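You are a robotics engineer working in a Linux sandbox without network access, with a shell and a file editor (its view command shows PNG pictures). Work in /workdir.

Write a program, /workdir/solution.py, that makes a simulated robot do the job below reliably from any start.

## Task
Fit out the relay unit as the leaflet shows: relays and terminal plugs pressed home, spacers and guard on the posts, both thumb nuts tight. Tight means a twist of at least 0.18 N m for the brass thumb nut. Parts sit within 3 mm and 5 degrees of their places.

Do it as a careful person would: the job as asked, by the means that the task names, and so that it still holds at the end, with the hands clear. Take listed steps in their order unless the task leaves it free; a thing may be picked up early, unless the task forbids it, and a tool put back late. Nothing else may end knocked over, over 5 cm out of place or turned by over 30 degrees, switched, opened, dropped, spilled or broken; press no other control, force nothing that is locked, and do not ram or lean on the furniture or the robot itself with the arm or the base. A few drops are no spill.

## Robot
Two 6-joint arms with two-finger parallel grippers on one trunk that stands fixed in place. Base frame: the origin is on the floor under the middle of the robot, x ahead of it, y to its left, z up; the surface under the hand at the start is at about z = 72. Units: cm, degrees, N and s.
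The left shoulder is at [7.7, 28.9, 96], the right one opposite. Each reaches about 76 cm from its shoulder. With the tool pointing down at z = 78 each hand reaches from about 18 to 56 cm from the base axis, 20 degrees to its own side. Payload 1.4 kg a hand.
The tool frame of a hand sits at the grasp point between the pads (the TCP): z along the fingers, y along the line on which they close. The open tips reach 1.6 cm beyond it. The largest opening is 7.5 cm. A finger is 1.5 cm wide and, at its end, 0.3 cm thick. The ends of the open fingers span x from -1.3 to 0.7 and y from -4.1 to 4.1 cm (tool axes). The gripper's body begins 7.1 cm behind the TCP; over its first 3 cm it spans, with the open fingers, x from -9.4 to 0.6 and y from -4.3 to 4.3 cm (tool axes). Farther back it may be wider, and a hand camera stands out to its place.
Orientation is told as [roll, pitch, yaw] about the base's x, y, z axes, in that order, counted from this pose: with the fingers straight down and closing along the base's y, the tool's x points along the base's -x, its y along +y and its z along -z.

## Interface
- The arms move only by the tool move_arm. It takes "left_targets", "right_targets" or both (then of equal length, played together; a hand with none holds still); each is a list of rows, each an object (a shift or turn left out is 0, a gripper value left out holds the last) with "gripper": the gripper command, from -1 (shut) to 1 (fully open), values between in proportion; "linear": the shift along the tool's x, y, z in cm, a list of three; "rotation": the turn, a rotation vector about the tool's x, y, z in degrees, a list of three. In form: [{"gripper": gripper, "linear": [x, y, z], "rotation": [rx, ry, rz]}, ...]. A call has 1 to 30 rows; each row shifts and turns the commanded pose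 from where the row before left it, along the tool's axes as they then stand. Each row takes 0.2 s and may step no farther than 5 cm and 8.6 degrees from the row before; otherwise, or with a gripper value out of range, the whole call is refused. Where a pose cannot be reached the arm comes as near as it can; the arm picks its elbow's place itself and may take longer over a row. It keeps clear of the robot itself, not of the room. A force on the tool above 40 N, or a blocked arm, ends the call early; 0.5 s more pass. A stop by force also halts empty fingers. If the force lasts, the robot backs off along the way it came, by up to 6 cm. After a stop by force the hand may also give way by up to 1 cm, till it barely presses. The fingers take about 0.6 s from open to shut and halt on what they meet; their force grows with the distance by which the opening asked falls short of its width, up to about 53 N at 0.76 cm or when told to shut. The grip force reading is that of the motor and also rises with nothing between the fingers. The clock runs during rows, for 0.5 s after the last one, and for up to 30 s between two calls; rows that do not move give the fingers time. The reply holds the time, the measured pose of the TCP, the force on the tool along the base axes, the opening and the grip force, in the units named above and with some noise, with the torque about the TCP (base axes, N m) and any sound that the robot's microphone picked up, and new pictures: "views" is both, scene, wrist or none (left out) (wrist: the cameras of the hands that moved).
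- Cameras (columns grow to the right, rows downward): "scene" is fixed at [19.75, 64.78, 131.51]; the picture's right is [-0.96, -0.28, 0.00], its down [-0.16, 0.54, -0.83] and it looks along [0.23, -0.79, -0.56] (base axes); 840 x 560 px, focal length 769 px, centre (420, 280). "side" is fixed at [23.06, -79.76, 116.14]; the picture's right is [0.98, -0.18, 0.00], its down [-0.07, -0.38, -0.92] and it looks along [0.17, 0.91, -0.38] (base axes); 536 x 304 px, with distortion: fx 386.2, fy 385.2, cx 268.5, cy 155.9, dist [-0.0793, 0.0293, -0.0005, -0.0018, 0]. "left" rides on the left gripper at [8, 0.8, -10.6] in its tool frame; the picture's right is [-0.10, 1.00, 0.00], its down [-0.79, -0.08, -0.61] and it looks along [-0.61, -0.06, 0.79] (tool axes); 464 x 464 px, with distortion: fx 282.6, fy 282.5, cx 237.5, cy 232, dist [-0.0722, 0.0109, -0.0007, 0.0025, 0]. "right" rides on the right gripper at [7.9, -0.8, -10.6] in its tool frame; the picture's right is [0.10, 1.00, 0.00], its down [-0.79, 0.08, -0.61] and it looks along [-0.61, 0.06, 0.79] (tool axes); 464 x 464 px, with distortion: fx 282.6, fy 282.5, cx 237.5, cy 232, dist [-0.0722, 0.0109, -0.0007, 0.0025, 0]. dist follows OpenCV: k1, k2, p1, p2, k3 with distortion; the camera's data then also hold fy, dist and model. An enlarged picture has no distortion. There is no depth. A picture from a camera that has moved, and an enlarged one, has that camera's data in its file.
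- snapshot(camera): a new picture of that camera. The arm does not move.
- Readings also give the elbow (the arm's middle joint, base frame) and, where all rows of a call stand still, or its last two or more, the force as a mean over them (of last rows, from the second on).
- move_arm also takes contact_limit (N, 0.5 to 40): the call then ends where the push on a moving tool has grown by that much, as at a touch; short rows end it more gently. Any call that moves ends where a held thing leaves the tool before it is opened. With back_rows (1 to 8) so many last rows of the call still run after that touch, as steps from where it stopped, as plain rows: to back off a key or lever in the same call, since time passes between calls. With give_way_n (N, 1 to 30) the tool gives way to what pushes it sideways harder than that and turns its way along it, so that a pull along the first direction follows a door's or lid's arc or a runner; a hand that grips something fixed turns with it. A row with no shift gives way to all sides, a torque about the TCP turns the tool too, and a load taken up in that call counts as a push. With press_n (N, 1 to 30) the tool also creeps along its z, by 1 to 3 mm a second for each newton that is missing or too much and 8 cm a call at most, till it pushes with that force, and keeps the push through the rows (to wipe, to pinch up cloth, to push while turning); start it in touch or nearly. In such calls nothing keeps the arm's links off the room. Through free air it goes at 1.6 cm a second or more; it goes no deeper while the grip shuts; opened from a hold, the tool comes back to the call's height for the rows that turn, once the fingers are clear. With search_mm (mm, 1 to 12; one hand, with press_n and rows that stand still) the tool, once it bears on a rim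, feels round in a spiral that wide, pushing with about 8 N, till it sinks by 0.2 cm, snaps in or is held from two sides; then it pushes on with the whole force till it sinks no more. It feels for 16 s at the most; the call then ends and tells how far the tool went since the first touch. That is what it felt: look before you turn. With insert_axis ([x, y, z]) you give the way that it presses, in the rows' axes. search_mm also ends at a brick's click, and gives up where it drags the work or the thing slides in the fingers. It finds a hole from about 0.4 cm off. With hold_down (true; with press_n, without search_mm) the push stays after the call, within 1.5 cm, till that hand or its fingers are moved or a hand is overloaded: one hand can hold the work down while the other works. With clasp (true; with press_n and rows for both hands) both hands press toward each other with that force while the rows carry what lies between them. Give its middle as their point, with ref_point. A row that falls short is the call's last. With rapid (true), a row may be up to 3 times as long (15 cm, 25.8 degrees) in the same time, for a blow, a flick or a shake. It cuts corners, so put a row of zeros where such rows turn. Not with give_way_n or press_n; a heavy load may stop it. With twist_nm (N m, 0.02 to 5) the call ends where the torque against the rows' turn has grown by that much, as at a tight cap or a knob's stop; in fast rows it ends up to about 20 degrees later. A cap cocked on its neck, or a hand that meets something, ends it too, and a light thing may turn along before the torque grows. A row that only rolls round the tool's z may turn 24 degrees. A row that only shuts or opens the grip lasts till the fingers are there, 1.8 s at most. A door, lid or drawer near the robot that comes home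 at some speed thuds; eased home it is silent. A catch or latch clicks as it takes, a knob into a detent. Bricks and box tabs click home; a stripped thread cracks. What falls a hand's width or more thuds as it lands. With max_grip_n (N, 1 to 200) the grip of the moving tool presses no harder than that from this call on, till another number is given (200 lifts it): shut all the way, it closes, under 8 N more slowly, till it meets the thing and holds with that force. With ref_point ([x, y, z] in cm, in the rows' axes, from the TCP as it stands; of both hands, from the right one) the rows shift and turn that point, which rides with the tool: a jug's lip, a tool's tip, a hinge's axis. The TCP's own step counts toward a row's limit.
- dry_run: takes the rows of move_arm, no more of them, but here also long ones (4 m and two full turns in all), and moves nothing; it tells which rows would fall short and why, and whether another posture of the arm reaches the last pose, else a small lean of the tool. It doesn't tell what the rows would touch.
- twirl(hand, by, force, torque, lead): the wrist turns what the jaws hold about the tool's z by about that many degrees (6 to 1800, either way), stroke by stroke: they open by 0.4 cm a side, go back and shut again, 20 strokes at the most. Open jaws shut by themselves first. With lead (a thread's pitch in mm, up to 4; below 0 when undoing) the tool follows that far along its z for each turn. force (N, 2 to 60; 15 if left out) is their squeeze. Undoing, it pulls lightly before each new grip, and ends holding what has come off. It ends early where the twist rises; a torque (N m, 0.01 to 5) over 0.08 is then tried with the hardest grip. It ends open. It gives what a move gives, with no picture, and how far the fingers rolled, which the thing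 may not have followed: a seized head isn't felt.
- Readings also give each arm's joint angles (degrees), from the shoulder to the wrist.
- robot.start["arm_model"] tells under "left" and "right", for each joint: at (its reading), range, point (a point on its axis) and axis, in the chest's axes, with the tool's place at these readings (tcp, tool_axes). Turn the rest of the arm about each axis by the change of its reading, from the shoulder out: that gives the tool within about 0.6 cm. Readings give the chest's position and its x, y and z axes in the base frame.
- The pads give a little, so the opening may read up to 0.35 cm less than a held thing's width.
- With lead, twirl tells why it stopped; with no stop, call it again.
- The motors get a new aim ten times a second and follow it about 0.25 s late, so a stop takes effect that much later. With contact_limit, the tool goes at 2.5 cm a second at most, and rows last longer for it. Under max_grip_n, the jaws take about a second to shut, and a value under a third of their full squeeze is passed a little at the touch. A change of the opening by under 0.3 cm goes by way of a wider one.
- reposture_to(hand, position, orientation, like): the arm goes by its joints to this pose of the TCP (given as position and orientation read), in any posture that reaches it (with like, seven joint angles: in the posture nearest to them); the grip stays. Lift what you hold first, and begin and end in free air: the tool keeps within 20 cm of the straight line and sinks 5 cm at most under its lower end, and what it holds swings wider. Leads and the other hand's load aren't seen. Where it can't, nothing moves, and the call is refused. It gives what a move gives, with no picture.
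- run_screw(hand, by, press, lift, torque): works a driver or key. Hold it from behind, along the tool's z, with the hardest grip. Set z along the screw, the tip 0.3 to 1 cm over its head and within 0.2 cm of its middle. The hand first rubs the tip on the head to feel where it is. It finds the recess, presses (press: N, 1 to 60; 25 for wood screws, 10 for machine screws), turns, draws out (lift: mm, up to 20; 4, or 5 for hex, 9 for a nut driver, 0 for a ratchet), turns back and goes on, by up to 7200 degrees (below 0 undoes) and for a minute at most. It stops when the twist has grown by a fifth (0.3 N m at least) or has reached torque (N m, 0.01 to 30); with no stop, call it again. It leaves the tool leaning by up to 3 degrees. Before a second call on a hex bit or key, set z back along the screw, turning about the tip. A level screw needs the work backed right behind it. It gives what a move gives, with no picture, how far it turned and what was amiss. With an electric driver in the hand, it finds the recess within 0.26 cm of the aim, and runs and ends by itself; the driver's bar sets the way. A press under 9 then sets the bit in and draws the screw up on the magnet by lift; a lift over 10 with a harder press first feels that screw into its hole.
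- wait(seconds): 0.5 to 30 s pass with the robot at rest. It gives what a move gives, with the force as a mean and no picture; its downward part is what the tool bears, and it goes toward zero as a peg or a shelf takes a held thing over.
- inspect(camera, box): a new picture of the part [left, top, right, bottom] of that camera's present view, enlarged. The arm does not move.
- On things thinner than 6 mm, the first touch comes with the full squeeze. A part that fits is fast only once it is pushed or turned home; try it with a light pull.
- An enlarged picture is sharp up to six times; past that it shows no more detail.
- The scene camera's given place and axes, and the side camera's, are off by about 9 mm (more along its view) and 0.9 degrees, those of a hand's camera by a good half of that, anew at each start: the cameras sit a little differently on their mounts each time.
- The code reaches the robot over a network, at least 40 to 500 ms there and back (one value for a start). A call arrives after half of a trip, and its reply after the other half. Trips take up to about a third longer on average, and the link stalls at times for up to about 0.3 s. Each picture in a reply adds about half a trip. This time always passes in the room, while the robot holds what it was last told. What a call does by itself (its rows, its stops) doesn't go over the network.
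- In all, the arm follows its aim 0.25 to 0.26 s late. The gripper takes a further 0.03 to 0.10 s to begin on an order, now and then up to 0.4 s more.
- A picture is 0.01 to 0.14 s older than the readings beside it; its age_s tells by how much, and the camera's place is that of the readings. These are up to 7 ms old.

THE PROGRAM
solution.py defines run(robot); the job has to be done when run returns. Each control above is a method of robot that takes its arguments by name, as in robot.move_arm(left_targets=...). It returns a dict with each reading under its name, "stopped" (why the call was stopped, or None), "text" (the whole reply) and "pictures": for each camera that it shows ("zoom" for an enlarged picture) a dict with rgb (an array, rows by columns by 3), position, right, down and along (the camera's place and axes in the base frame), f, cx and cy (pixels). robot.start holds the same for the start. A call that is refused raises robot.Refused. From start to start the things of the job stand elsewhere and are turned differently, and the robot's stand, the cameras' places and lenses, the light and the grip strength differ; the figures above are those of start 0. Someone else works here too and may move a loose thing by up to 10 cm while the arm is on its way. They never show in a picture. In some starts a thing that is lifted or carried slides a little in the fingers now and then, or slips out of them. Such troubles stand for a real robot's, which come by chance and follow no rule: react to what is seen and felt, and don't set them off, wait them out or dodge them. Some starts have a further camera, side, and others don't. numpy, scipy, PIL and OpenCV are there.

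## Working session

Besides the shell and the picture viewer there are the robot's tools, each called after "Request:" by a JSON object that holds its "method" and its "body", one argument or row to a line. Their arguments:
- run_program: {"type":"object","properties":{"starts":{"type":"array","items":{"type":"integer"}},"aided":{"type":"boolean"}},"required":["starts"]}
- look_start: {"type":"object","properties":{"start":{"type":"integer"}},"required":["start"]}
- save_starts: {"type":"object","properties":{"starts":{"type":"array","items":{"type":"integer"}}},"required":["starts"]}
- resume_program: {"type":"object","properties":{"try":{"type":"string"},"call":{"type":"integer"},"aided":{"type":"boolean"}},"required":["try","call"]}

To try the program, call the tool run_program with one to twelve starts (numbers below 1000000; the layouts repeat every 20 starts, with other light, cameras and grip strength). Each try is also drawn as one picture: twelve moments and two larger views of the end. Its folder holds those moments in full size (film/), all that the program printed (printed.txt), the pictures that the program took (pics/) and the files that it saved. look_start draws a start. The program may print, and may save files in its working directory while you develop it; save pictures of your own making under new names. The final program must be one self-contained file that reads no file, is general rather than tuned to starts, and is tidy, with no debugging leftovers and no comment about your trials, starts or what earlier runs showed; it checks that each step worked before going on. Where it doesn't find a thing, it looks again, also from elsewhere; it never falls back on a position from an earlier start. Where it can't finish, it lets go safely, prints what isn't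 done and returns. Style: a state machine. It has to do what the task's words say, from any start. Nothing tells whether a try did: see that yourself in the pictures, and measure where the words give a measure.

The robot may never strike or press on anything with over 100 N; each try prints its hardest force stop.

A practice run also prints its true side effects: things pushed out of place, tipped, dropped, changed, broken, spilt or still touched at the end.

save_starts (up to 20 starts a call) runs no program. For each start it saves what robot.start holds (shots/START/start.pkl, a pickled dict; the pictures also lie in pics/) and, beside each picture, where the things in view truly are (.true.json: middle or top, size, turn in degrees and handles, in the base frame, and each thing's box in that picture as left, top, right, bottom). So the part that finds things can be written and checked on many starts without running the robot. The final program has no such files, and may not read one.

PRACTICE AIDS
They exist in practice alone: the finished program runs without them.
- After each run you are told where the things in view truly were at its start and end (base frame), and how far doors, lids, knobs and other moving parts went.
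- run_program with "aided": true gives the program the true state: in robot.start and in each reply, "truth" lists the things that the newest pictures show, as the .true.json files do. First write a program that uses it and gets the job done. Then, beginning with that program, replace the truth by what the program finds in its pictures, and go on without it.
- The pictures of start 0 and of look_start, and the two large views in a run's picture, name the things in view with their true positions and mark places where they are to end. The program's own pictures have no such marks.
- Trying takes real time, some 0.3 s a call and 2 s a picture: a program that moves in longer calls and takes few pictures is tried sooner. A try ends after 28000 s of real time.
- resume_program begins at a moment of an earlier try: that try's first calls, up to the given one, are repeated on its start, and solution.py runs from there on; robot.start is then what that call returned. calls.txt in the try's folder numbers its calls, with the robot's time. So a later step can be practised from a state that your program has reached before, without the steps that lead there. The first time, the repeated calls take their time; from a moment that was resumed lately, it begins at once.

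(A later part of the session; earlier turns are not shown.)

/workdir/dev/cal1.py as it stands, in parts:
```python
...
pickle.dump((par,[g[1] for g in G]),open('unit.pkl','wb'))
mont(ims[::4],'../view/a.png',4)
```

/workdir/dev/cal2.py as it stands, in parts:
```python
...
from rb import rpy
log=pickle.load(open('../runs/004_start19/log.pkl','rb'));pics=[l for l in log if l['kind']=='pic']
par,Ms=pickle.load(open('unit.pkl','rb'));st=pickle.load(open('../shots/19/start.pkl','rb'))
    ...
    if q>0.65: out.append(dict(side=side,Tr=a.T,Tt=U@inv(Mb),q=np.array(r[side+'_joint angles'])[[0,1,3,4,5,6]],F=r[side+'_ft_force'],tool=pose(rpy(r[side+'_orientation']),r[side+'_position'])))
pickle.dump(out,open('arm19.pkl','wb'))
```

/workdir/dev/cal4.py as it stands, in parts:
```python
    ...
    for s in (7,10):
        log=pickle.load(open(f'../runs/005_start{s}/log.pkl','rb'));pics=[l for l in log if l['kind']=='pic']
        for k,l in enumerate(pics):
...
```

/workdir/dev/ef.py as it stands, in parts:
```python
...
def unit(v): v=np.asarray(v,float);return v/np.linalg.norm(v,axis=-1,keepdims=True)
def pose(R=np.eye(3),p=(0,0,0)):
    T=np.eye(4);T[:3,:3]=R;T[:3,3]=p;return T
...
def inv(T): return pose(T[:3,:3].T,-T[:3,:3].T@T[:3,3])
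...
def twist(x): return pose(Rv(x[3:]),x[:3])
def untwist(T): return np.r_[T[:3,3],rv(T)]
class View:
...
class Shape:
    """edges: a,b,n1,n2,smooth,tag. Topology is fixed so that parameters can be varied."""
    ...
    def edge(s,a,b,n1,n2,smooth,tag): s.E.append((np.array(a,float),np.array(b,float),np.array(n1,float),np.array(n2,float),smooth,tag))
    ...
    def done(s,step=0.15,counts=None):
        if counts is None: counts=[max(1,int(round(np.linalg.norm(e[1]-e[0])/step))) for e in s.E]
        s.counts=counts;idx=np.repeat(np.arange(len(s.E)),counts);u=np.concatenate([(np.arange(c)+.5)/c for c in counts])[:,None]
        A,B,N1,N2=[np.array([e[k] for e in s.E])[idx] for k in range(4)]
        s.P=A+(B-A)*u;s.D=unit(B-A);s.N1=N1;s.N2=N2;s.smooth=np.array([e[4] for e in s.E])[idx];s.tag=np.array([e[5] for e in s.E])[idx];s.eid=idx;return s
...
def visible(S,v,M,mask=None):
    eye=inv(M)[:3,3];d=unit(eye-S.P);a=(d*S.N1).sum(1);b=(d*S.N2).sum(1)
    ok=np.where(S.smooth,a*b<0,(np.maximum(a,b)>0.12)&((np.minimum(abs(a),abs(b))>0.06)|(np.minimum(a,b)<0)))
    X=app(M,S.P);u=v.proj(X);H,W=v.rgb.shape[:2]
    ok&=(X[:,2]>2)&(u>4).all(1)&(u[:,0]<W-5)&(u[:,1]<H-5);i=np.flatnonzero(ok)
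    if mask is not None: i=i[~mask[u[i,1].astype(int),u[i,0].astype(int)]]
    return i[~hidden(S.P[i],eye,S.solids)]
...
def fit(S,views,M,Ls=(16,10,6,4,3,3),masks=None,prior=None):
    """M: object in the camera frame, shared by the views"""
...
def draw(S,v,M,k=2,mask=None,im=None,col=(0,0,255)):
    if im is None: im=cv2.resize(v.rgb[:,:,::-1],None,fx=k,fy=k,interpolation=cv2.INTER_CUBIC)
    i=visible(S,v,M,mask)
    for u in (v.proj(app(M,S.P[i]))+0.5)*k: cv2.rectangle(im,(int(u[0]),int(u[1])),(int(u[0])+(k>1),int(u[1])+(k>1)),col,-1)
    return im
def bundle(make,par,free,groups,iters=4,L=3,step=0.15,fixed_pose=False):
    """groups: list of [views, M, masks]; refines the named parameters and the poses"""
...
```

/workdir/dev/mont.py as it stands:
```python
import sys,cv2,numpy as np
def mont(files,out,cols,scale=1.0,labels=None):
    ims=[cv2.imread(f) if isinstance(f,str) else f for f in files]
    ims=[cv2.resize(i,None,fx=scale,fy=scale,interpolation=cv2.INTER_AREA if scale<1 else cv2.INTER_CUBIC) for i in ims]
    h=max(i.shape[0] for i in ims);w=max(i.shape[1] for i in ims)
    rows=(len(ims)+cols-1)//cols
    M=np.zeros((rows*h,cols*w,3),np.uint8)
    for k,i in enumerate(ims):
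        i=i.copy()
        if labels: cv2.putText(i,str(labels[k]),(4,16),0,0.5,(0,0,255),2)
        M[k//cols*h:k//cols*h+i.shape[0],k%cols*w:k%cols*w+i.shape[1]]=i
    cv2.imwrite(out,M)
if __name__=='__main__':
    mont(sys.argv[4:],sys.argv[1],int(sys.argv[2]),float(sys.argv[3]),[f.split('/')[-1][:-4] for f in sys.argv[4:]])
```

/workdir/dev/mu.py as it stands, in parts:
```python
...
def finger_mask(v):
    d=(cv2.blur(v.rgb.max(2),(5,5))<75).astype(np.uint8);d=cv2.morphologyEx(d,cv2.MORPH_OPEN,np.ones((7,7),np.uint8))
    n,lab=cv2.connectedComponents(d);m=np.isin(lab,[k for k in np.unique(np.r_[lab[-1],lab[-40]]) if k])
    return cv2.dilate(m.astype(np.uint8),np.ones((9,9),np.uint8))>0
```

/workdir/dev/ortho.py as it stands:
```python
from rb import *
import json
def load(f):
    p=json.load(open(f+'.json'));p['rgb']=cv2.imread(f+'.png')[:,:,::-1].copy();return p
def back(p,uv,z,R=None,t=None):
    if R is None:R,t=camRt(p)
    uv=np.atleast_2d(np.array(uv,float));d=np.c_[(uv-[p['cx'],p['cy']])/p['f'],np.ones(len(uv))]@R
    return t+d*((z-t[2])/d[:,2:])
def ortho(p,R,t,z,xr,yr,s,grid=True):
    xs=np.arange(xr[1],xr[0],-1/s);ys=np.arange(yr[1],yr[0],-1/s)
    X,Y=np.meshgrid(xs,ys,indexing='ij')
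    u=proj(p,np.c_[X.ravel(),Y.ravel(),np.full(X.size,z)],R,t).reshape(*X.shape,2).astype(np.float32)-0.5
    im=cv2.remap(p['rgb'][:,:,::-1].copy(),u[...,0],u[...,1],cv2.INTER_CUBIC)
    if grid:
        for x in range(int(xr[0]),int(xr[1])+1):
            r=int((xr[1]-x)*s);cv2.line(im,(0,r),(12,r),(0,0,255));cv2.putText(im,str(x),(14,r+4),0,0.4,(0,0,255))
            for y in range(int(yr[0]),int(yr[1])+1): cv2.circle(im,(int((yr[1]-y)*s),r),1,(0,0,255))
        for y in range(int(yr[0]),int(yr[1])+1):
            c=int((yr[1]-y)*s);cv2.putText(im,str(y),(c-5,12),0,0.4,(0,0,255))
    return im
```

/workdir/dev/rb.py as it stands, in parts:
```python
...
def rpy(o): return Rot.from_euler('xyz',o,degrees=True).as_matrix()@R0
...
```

View /workdir/view/b.png

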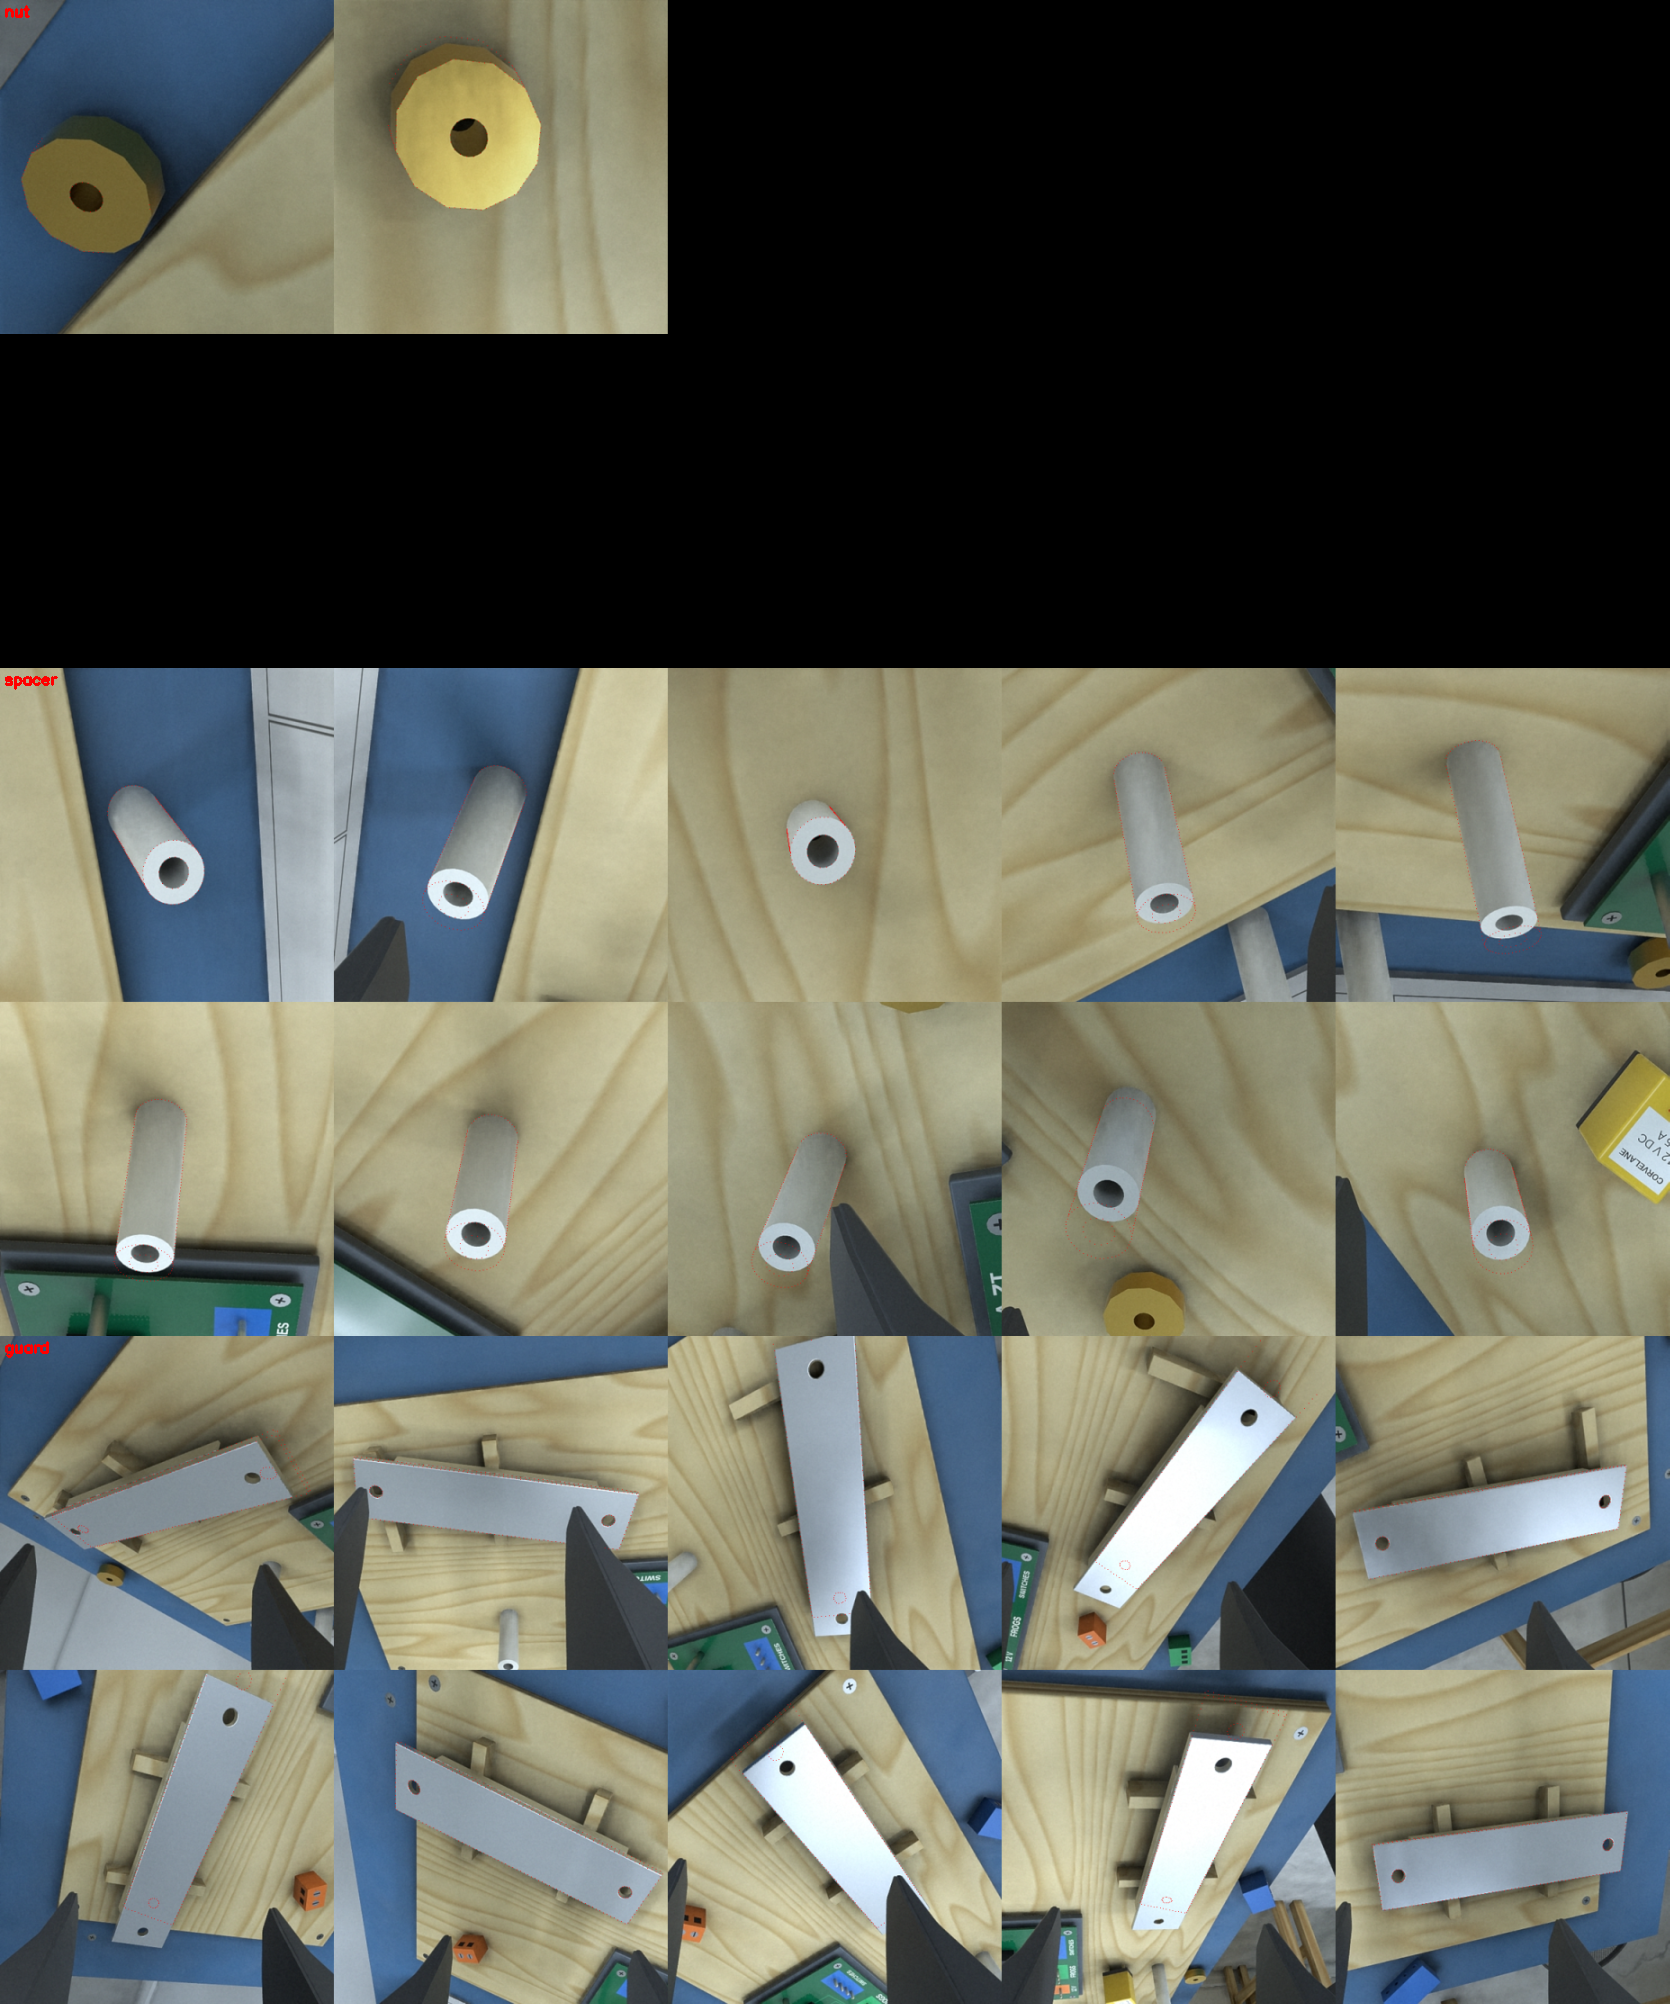

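```bash
cd /workdir/dev; cat > col1.py <<'E'
from ortho import *
ims=[]
for s in range(20):
    d=pickle.load(open(f'../shots/{s}/start.pkl','rb'));U=[t for t in json.load(open(f'../shots/{s}/pics/000_scene.true.json'))['things'] if t['name']=='relay unit'][0]['centre']
    line=''
    for c in('left','right','scene'):
        p=d['pictures'][c];h=cv2.cvtColor(p['rgb'],cv2.COLOR_RGB2HSV)
        m=(h[...,0]>10)&(h[...,0]<38)&(h[...,1]>45)&(h[...,1]<150)&(h[...,2]>90);t=(h[...,0]>98)&(h[...,0]<115)&(h[...,1]>80)&(h[...,2]>50)
        line+=f"{c} wood {np.median(p['rgb'][m],0) if m.sum()>500 else None} table {np.median(p['rgb'][t],0) if t.sum()>500 else None} | "
    p=d['pictures']['right'];print(s,line,p['f'],p['cx'],p['cy'],p['dist'][:2])
E
python3 col1.py; cat > brd.py <<'E'
from mu import *
import ortho as O
log=pickle.load(open('../runs/004_start19/log.pkl','rb'));pics=[l for l in log if l['kind']=='pic']
out=pickle.load(open('arm19.pkl','rb'))
acc=[]
for j,o in enumerate(out):
    p=pics[2*j]['pic'];v=View(p);assert np.allclose(v.T,o['Tr']);T=inv(pose(p=(43.7,-0.3,0)))@o['Tt']
    q=dict(p);im=p['rgb'].copy();im[finger_mask(v)]=0;q['rgb']=np.maximum(im,0)
    a=O.ortho(q,T[:3,:3].T,T[:3,3],72.9,(-24,14),(-36,30),20,False).astype(np.float32);a[a.max(2)<25]=np.nan;acc.append(a)
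m=np.nan_to_num(np.nanmedian(np.array(acc[::2]),0)).astype(np.uint8)
for x in range(-24,14,2):
    for y in range(-36,30,2): cv2.circle(m,((30-y)*20,(14-x)*20),1,(0,0,255))
    cv2.putText(m,str(x),(0,(14-x)*20+4),0,0.4,(0,255,255))
for y in range(-36,30,2):cv2.putText(m,str(y),((30-y)*20-8,12),0,0.4,(0,255,255))
cv2.imwrite('../view/a.png',m)
E
python3 brd.py 2>&1 | tail -1
```

```text
0 left wood [135. 118.  85.] table [51. 70. 91.] | right wood [142. 127.  92.] table [56. 76. 98.] | scene wood [139. 121.  91.] table [ 55.  75. 100.] |  282.6 237.5 232.0 [-0.07  0.01]
1 left wood [148. 150. 116.] table [ 59.  93. 128.] | right wood [152. 140. 104.] table [ 64.  91. 118.] | scene wood [151. 137. 101.] table [ 60.  84. 110.] |  282.6 237.5 232.0 [-0.07  0.01]
2 left wood [136. 127.  97.] table [ 52.  75. 103.] | right wood [168. 163. 128.] table [ 66.  97. 133.] | scene wood [148. 138. 107.] table [ 51.  74. 101.] |  282.6 237.5 232.0 [-0.07  0.01]
3 left wood [140. 129. 100.] table [ 73. 108. 147.] | right wood [174. 167. 130.] table [ 63.  92. 126.] | scene wood [149. 140. 113.] table [ 55.  78. 111.] |  282.6 237.5 232.0 [-0.07  0.01]
4 left wood [154. 144. 113.] table [ 61.  88. 122.] | right wood [142. 140. 111.] table [ 57.  87. 124.] | scene wood [133. 127.  98.] table [ 53.  76. 102.] |  282.6 237.5 232.0 [-0.07  0.01]
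5 left wood [201. 192. 144.] table [ 89. 129. 171.] | right wood [174. 156. 111.] table [ 70.  96. 120.] | scene wood [151. 140. 103.] table [ 61.  87. 113.] |  282.6 237.5 232.0 [-0.07  0.01]
6 left wood [110.  95.  68.] table [ 66.  94. 125.] | right wood [144. 141. 108.] table [ 56.  85. 116.] | scene wood [158. 143. 106.] table [ 63.  87. 115.] |  282.6 237.5 232.0 [-0.07  0.01]
7 left wood [151. 143. 110.] table [ 56.  80. 109.] | right wood [147. 141. 109.] table [ 55.  81. 109.] | scene wood [134. 122.  91.] table [48. 68. 89.] |  282.6 237.5 232.0 [-0.07  0.01]
8 left wood [140. 130.  96.] table [ 55.  81. 111.] | right wood [155. 147. 114.] table [ 60.  88. 122.] | scene wood [137. 128. 100.] table [ 52.  77. 108.] |  282.6 237.5 232.0 [-0.07  0.01]
9 left wood [148. 141. 110.] table [ 65.  99. 140.] | right wood [158. 153. 121.] table [ 58.  88. 122.] | scene wood [153. 149. 115.] table [ 57.  89. 123.] |  282.6 237.5 232.0 [-0.07  0.01]
10 left wood [134. 132. 103.] table [ 51.  78. 109.] | right wood [163. 157. 123.] table [ 58.  87. 120.] | scene wood [156. 153. 121.] table [ 65.  96. 132.] |  282.6 237.5 232.0 [-0.07  0.01]
11 left wood [166. 149. 104.] table [ 66.  90. 110.] | right wood [152. 139. 100.] table [ 60.  83. 105.] | scene wood [136. 122.  88.] table [50. 69. 88.] |  282.6 237.5 232.0 [-0.07  0.01]
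12 left wood [127. 115.  86.] table [47. 67. 90.] | right wood [139. 121.  89.] table [57. 76. 99.] | scene wood [148. 137. 103.] table [ 56.  80. 107.] |  282.6 237.5 232.0 [-0.07  0.01]
13 left wood [110.  96.  70.] table [ 60.  85. 114.] | right wood [133. 128. 103.] table [ 50.  73. 102.] | scene wood [151. 140. 106.] table [ 55.  80. 106.] |  282.6 237.5 232.0 [-0.07  0.01]
14 left wood [185. 167. 120.] table [ 77. 107. 136.] | right wood [149. 141. 103.] table [ 62.  91. 117.] | scene wood [152. 143. 103.] table [ 62.  89. 114.] |  282.6 237.5 232.0 [-0.07  0.01]
15 left wood [159. 148. 112.] table [ 67.  94. 125.] | right wood [156. 145. 110.] table [ 68.  95. 127.] | scene wood [161. 152. 113.] table [ 61.  88. 115.] |  282.6 237.5 232.0 [-0.07  0.01]
16 left wood [164. 145. 107.] table [ 64.  86. 113.] | right wood [142. 137. 105.] table [ 54.  80. 110.] | scene wood [157. 137.  99.] table [ 64.  85. 110.] |  282.6 237.5 232.0 [-0.07  0.01]
17 left wood [175. 158. 119.] table [ 63.  87. 115.] | right wood [177. 163. 127.] table [ 69.  96. 129.] | scene wood [183. 174. 138.] table [ 65.  95. 130.] |  282.6 237.5 232.0 [-0.07  0.01]
18 left wood [136. 121.  84.] table [48. 66. 82.] | right wood [174. 154. 108.] table [ 67.  88. 106.] | scene wood [159. 143. 101.] table [ 66.  92. 116.] |  282.6 237.5 232.0 [-0.07  0.01]
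19 left wood [132. 124.  91.] table [46. 70. 92.] | right wood [149. 136.  97.] table [ 57.  81. 101.] | scene wood [135. 130.  97.] table [ 50.  76. 100.] |  282.6 237.5 232.0 [-0.07  0.01]
  m=np.nan_to_num(np.nanmedian(np.array(acc[::2]),0)).astype(np.uint8)
```

View /workdir/view/a.png

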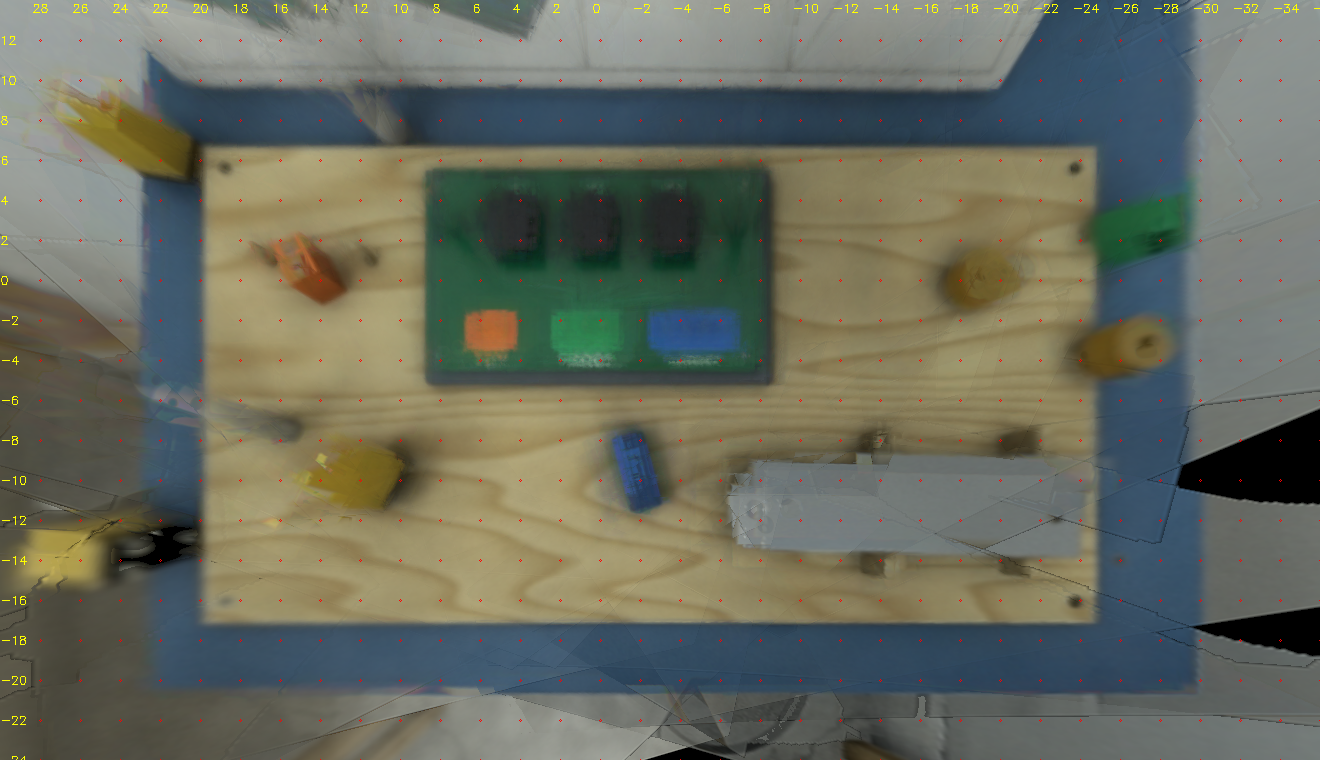

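```bash
cd /workdir/dev; python3 - <<'E'
from mu import *
log=pickle.load(open('../runs/005_start10/log.pkl','rb'));pics=[l for l in log if l['kind']=='pic' and l['what']=='finger']
def show(l):
    im=cv2.resize((255*(l['pic']['rgb'][:,:,::-1]/255.)**0.55).astype(np.uint8),None,fx=2,fy=2,interpolation=cv2.INTER_CUBIC)
    for x in range(0,928,100):
        for y in range(0,928,100): cv2.circle(im,(x,y),2,(0,0,255),-1)
    return im
cv2.imwrite('../view/a.png',np.concatenate([show(pics[3]),show(pics[5])],1))
print({k:v for k,v in pics[3]['pic'].items() if k!='rgb'})
d=pickle.load(open('../shots/7/start.pkl','rb'));a=d['pictures']['scene']['rgb'][40:320,320:620,::-1]
d=pickle.load(open('../shots/16/start.pkl','rb'));b=d['pictures']['scene']['rgb'][20:300,280:580,::-1]
cv2.imwrite('../view/b.png',cv2.resize((255*(np.concatenate([a,b],1)/255.)**0.5).astype(np.uint8),None,fx=2.5,fy=2.5,interpolation=cv2.INTER_CUBIC))
E
```

```text
{'position': array([31.46, -6.87, 96.32]), 'right': array([-0.967,  0.256,  0.018]), 'down': array([0.237, 0.867, 0.439]), 'along': array([ 0.097,  0.428, -0.898]), 'f': 506.3, 'cx': 237.9, 'cy': 187.8, 'age_s': 0.049}
```

View /workdir/view/a.png

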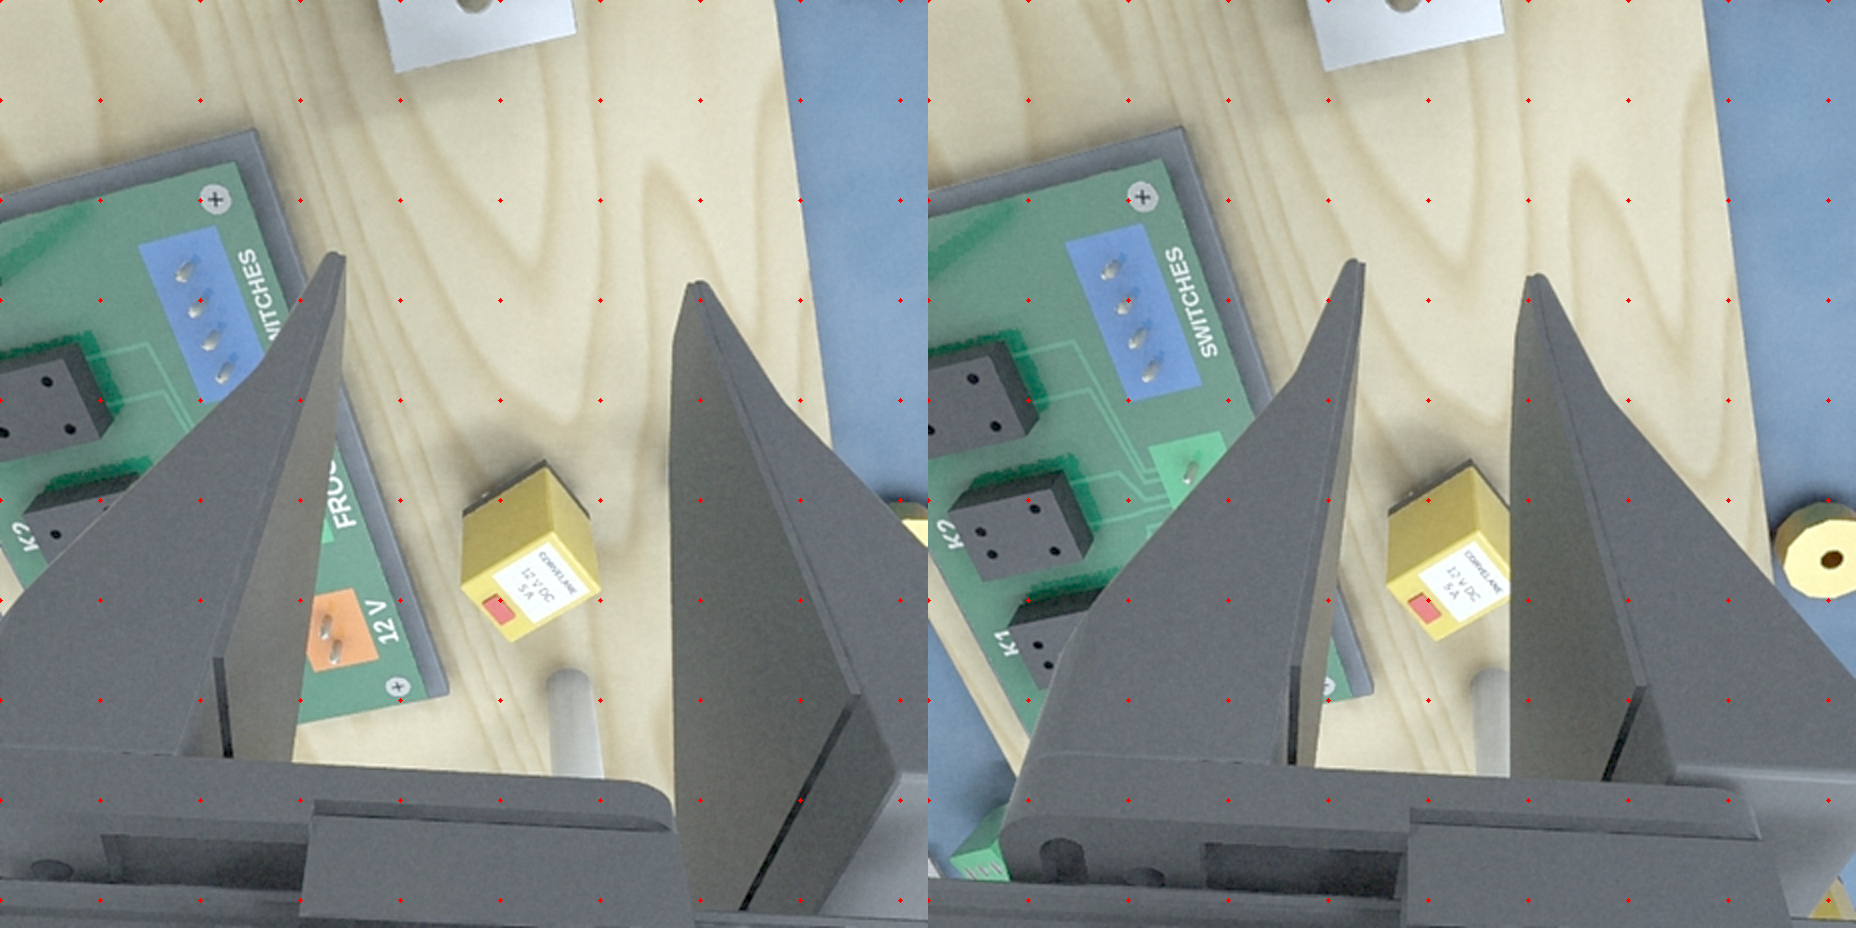

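View /workdir/view/b.png

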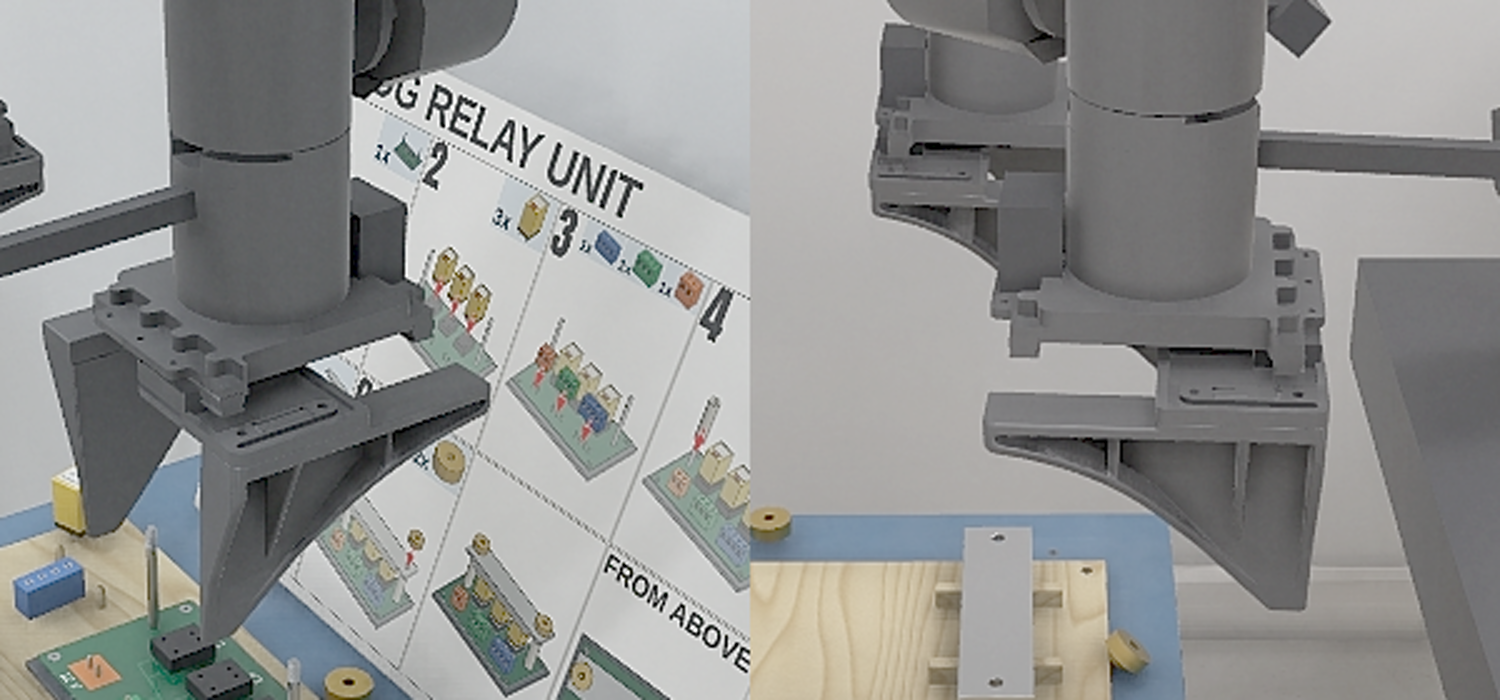

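```bash
cd /workdir/dev; cat > mf.py <<'E'
from ef import *
from rb import rpy
def mount(l):
    s=l['side'];r=l['r'];return inv(pose(rpy(r[s+'_orientation']),r[s+'_position']))@View(l['pic']).T
E
python3 - <<'E'
from mf import *
log=pickle.load(open('../runs/005_start10/log.pkl','rb'));pics=[l for l in log if l['kind']=='pic' and l['what']=='finger']
v=View(pics[3]['pic']);C=mount(pics[3]);print(C, mount(pics[13]))
def tri(obs):
    A=np.zeros((3,3));B=np.zeros(3)
    for sg,w,u in obs:
        d=unit(C[:3,:3]@np.r_[(np.array(u)/2-0.5-v.c)/v.f,1]);o=C[:3,3].copy()
        o[1]=o[1]*sg-w/2;d[1]*=sg;M=np.eye(3)-np.outer(d,d);A+=M;B+=M@o
    return np.linalg.solve(A,B)
def both(name,L,R):
    a=tri([(-1,4.9,L[0]),(-1,2.29,L[1])]) if L else None;b=tri([(1,4.9,R[0]),(1,2.29,R[1])]) if R else None
    print(name,a,b,tri([(-1,4.9,L[0]),(-1,2.29,L[1]),(1,4.9,R[0]),(1,2.29,R[1])]) if L and R else '')
both('tip front',[(346,255),(437,263)],[(688,283),(596,276)])
both('tip back',None,[(672,345),(588,333)])
both('tip outer',[(328,253),(420,259)],[(706,283),(615,275)])
both('kink',[(250,375),(366,377)],[(785,402),(682,392)])
both('padtop',[(222,658),(372,666)],[(852,697),(710,688)])
both('base',[(183,752),(348,765)],[(897,772),(747,765)])
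E
```

```text
[[  0.1   -0.79  -0.61   8.06]
 [  1.     0.08   0.06  -0.76]
 [  0.    -0.61   0.79 -10.68]
 [  0.     0.     0.     1.  ]] [[ -0.1   -0.79  -0.61   7.92]
 [  1.    -0.08  -0.06   0.78]
 [  0.    -0.61   0.79 -10.69]
 [  0.     0.     0.     1.  ]]
tip front [ 0.42 -0.56  1.83] [0.72 0.49 1.36] [ 3.13 -0.62 -2.6 ]
tip back None [-0.63  0.64  1.83] 
tip outer [ 0.5  -0.32  1.75] [0.69 0.77 1.47] [ 3.17 -0.46 -2.64]
kink [ 0.9   0.18 -1.61] [ 0.52  1.38 -0.91] [ 3.1  -0.09 -4.32]
padtop [ 0.54 -0.2  -5.2 ] [ 0.55  0.93 -5.22] [ 3.13 -0.38 -7.09]
base [ 0.61 -0.08 -6.17] [ 0.5   1.13 -5.92] [ 3.19 -0.31 -7.68]
```

```bash
cd /workdir/dev; python3 - <<'E'
s=open('ef.py').read()
s=s.replace("    ok&=(X[:,2]>2)","    if hasattr(v,'only'): ok&=S.tag==v.only\n    ok&=(X[:,2]>2)")
open('ef.py','w').write(s)
E
cat > cal5.py <<'E'
from mf import *
from mont import mont
FP=dict(xf=0.58,zt=1.6,t0=0.24,zk=-1.3,tk=0.77,xk=0.58,t2=2.3,x2=0.58,xb=-0.75,zb=1.6,xc=-1.9,yc=0.1,xd=-3.6,yd=0.2,y0=0.0,yb=0.0)
def make(p):
    g=type('g',(),p);S=Shape();n=unit([0.6,0,-0.8])
    for w in(7.5,4.9,2.295):
        for sg in(-1,1):
            L=np.array([(g.x2,g.t2,-4.5),(g.xk,g.tk,g.zk),(g.xf,g.t0,g.zt),(g.xf,g.y0,g.zt),(g.xb,g.yb,g.zb),(g.xc,g.yc,0),(g.xd,g.yd,-2)])
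            L[:,1]=(L[:,1]+w/2)*sg
            for a,b in zip(L,L[1:]):S.edge(a,b,n,n,False,str(round(w)))
    return S
S=make(FP).done(0.08);G=[];Cs=[];rng=np.random.default_rng(0)
for s in(7,10):
    log=pickle.load(open(f'../runs/005_start{s}/log.pkl','rb'));pics=[l for l in log if l['kind']=='pic' and l['what']=='finger']
    for o in(0,8):
        vs=[]
        for k,w in((1,'8'),(3,'5'),(5,'2')):
            v=View(pics[o+k]['pic']);v.only=w;v.im=np.minimum(v.im,175);vs.append(v)
        C=mount(pics[o+3]);best=(0,0)
        for n in range(30):
            M,q,rms,D=fit(S,vs,inv(C)@twist(rng.normal(0,1,6)*[.3,.3,.3,0,0,0]),(20,12,8,5,3),prior=[1,1,1,.1,.1,.1])
            if q>best[1]:best=(M,q)
        print(best[1],untwist(C@best[0]));G.append([vs,best[0],None]);Cs.append(C)
par=bundle(make,FP,['t0','zk','tk','t2','xb','xc','yc','xd','yd','yb','xk'],G,6,4,0.08)
S=make(par).done(0.08)
for g,C in zip(G,Cs):print(untwist(C@g[1]))
# many mounts, open fingers
E=[]
for s in range(20):
    d=pickle.load(open(f'../shots/{s}/start.pkl','rb'))
    for side in('left','right'):
        v=View(d['pictures'][side]);v.only='8';v.im=np.minimum(v.im,175);C=mount(dict(side=side,r=d,pic=d['pictures'][side]));best=(0,0)
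        for n in range(20):
            M,q,rms,D=fit(S,[v],inv(C)@twist(rng.normal(0,1,6)*[.3,.3,.3,0,0,0]),(10,6,4,3),prior=[1,1,1,.5,.5,.5])
            if q>best[1]:best=(M,q)
        if best[1]>0.6:E.append(untwist(C@best[0]))
        if s<2: print(side,C[:3].round(4).tolist())
print(len(E),np.mean(E,0),np.std(E,0))
mont([draw(S,G[1][0][k],G[1][1],2)[150:750] for k in(0,1)],'../view/a.png',2)
E
python3 cal5.py
```

```text
0.5338724851608276 [ 0.37 -0.45 -0.65  0.02 -0.   -0.  ]
0.49376821517944336 [ 0.13 -0.03 -0.47  0.03  0.   -0.03]
0.5061438083648682 [ 0.01  0.59  0.07  0.01  0.   -0.03]
0.45015424489974976 [ 0.2  -0.83  0.04  0.03  0.02 -0.01]
support, rms [0.52 0.37]
support, rms [0.85 0.31]
support, rms [0.94 0.22]
support, rms [0.95 0.2 ]
support, rms [0.95 0.19]
support, rms [0.95 0.19]
t0=0.274(0.004)  zk=-1.099(0.019)  tk=0.762(0.005)  t2=2.154(0.017)  xb=-0.555(0.021)  xc=-2.003(0.026)  yc=0.022(0.003)  xd=-3.873(0.037)  yd=0.153(0.005)  yb=0.009(0.003)  xk=0.561(0.012)
[ 0.34 -0.44 -0.65  0.28 -0.44  0.17]
[ 0.1  -0.04 -0.47  0.09 -0.43 -0.34]
[-0.03  0.58  0.1  -0.27 -0.52 -0.64]
[ 0.18 -0.83 -0.02  0.46 -0.13  0.14]
left [[-0.0968, -0.7875, -0.6087, 7.9223], [0.9953, -0.0766, -0.0591, 0.7523], [-0.0001, -0.6115, 0.7912, -10.7161]]
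right [[0.0984, -0.7874, -0.6086, 7.8886], [0.9951, 0.0775, 0.0607, -0.8542], [-0.0006, -0.6116, 0.7912, -10.6609]]
left [[-0.0983, -0.7869, -0.6091, 8.0016], [0.9952, -0.0774, -0.0607, 0.7863], [0.0006, -0.6122, 0.7907, -10.6703]]
right [[0.0964, -0.7878, -0.6084, 7.9873], [0.9953, 0.077, 0.0581, -0.7328], [0.0011, -0.6111, 0.7915, -10.6648]]
39 [-0.01 -0.06 -0.03  0.   -0.21 -0.02] [0.35 0.34 0.42 0.23 0.16 0.14]
```

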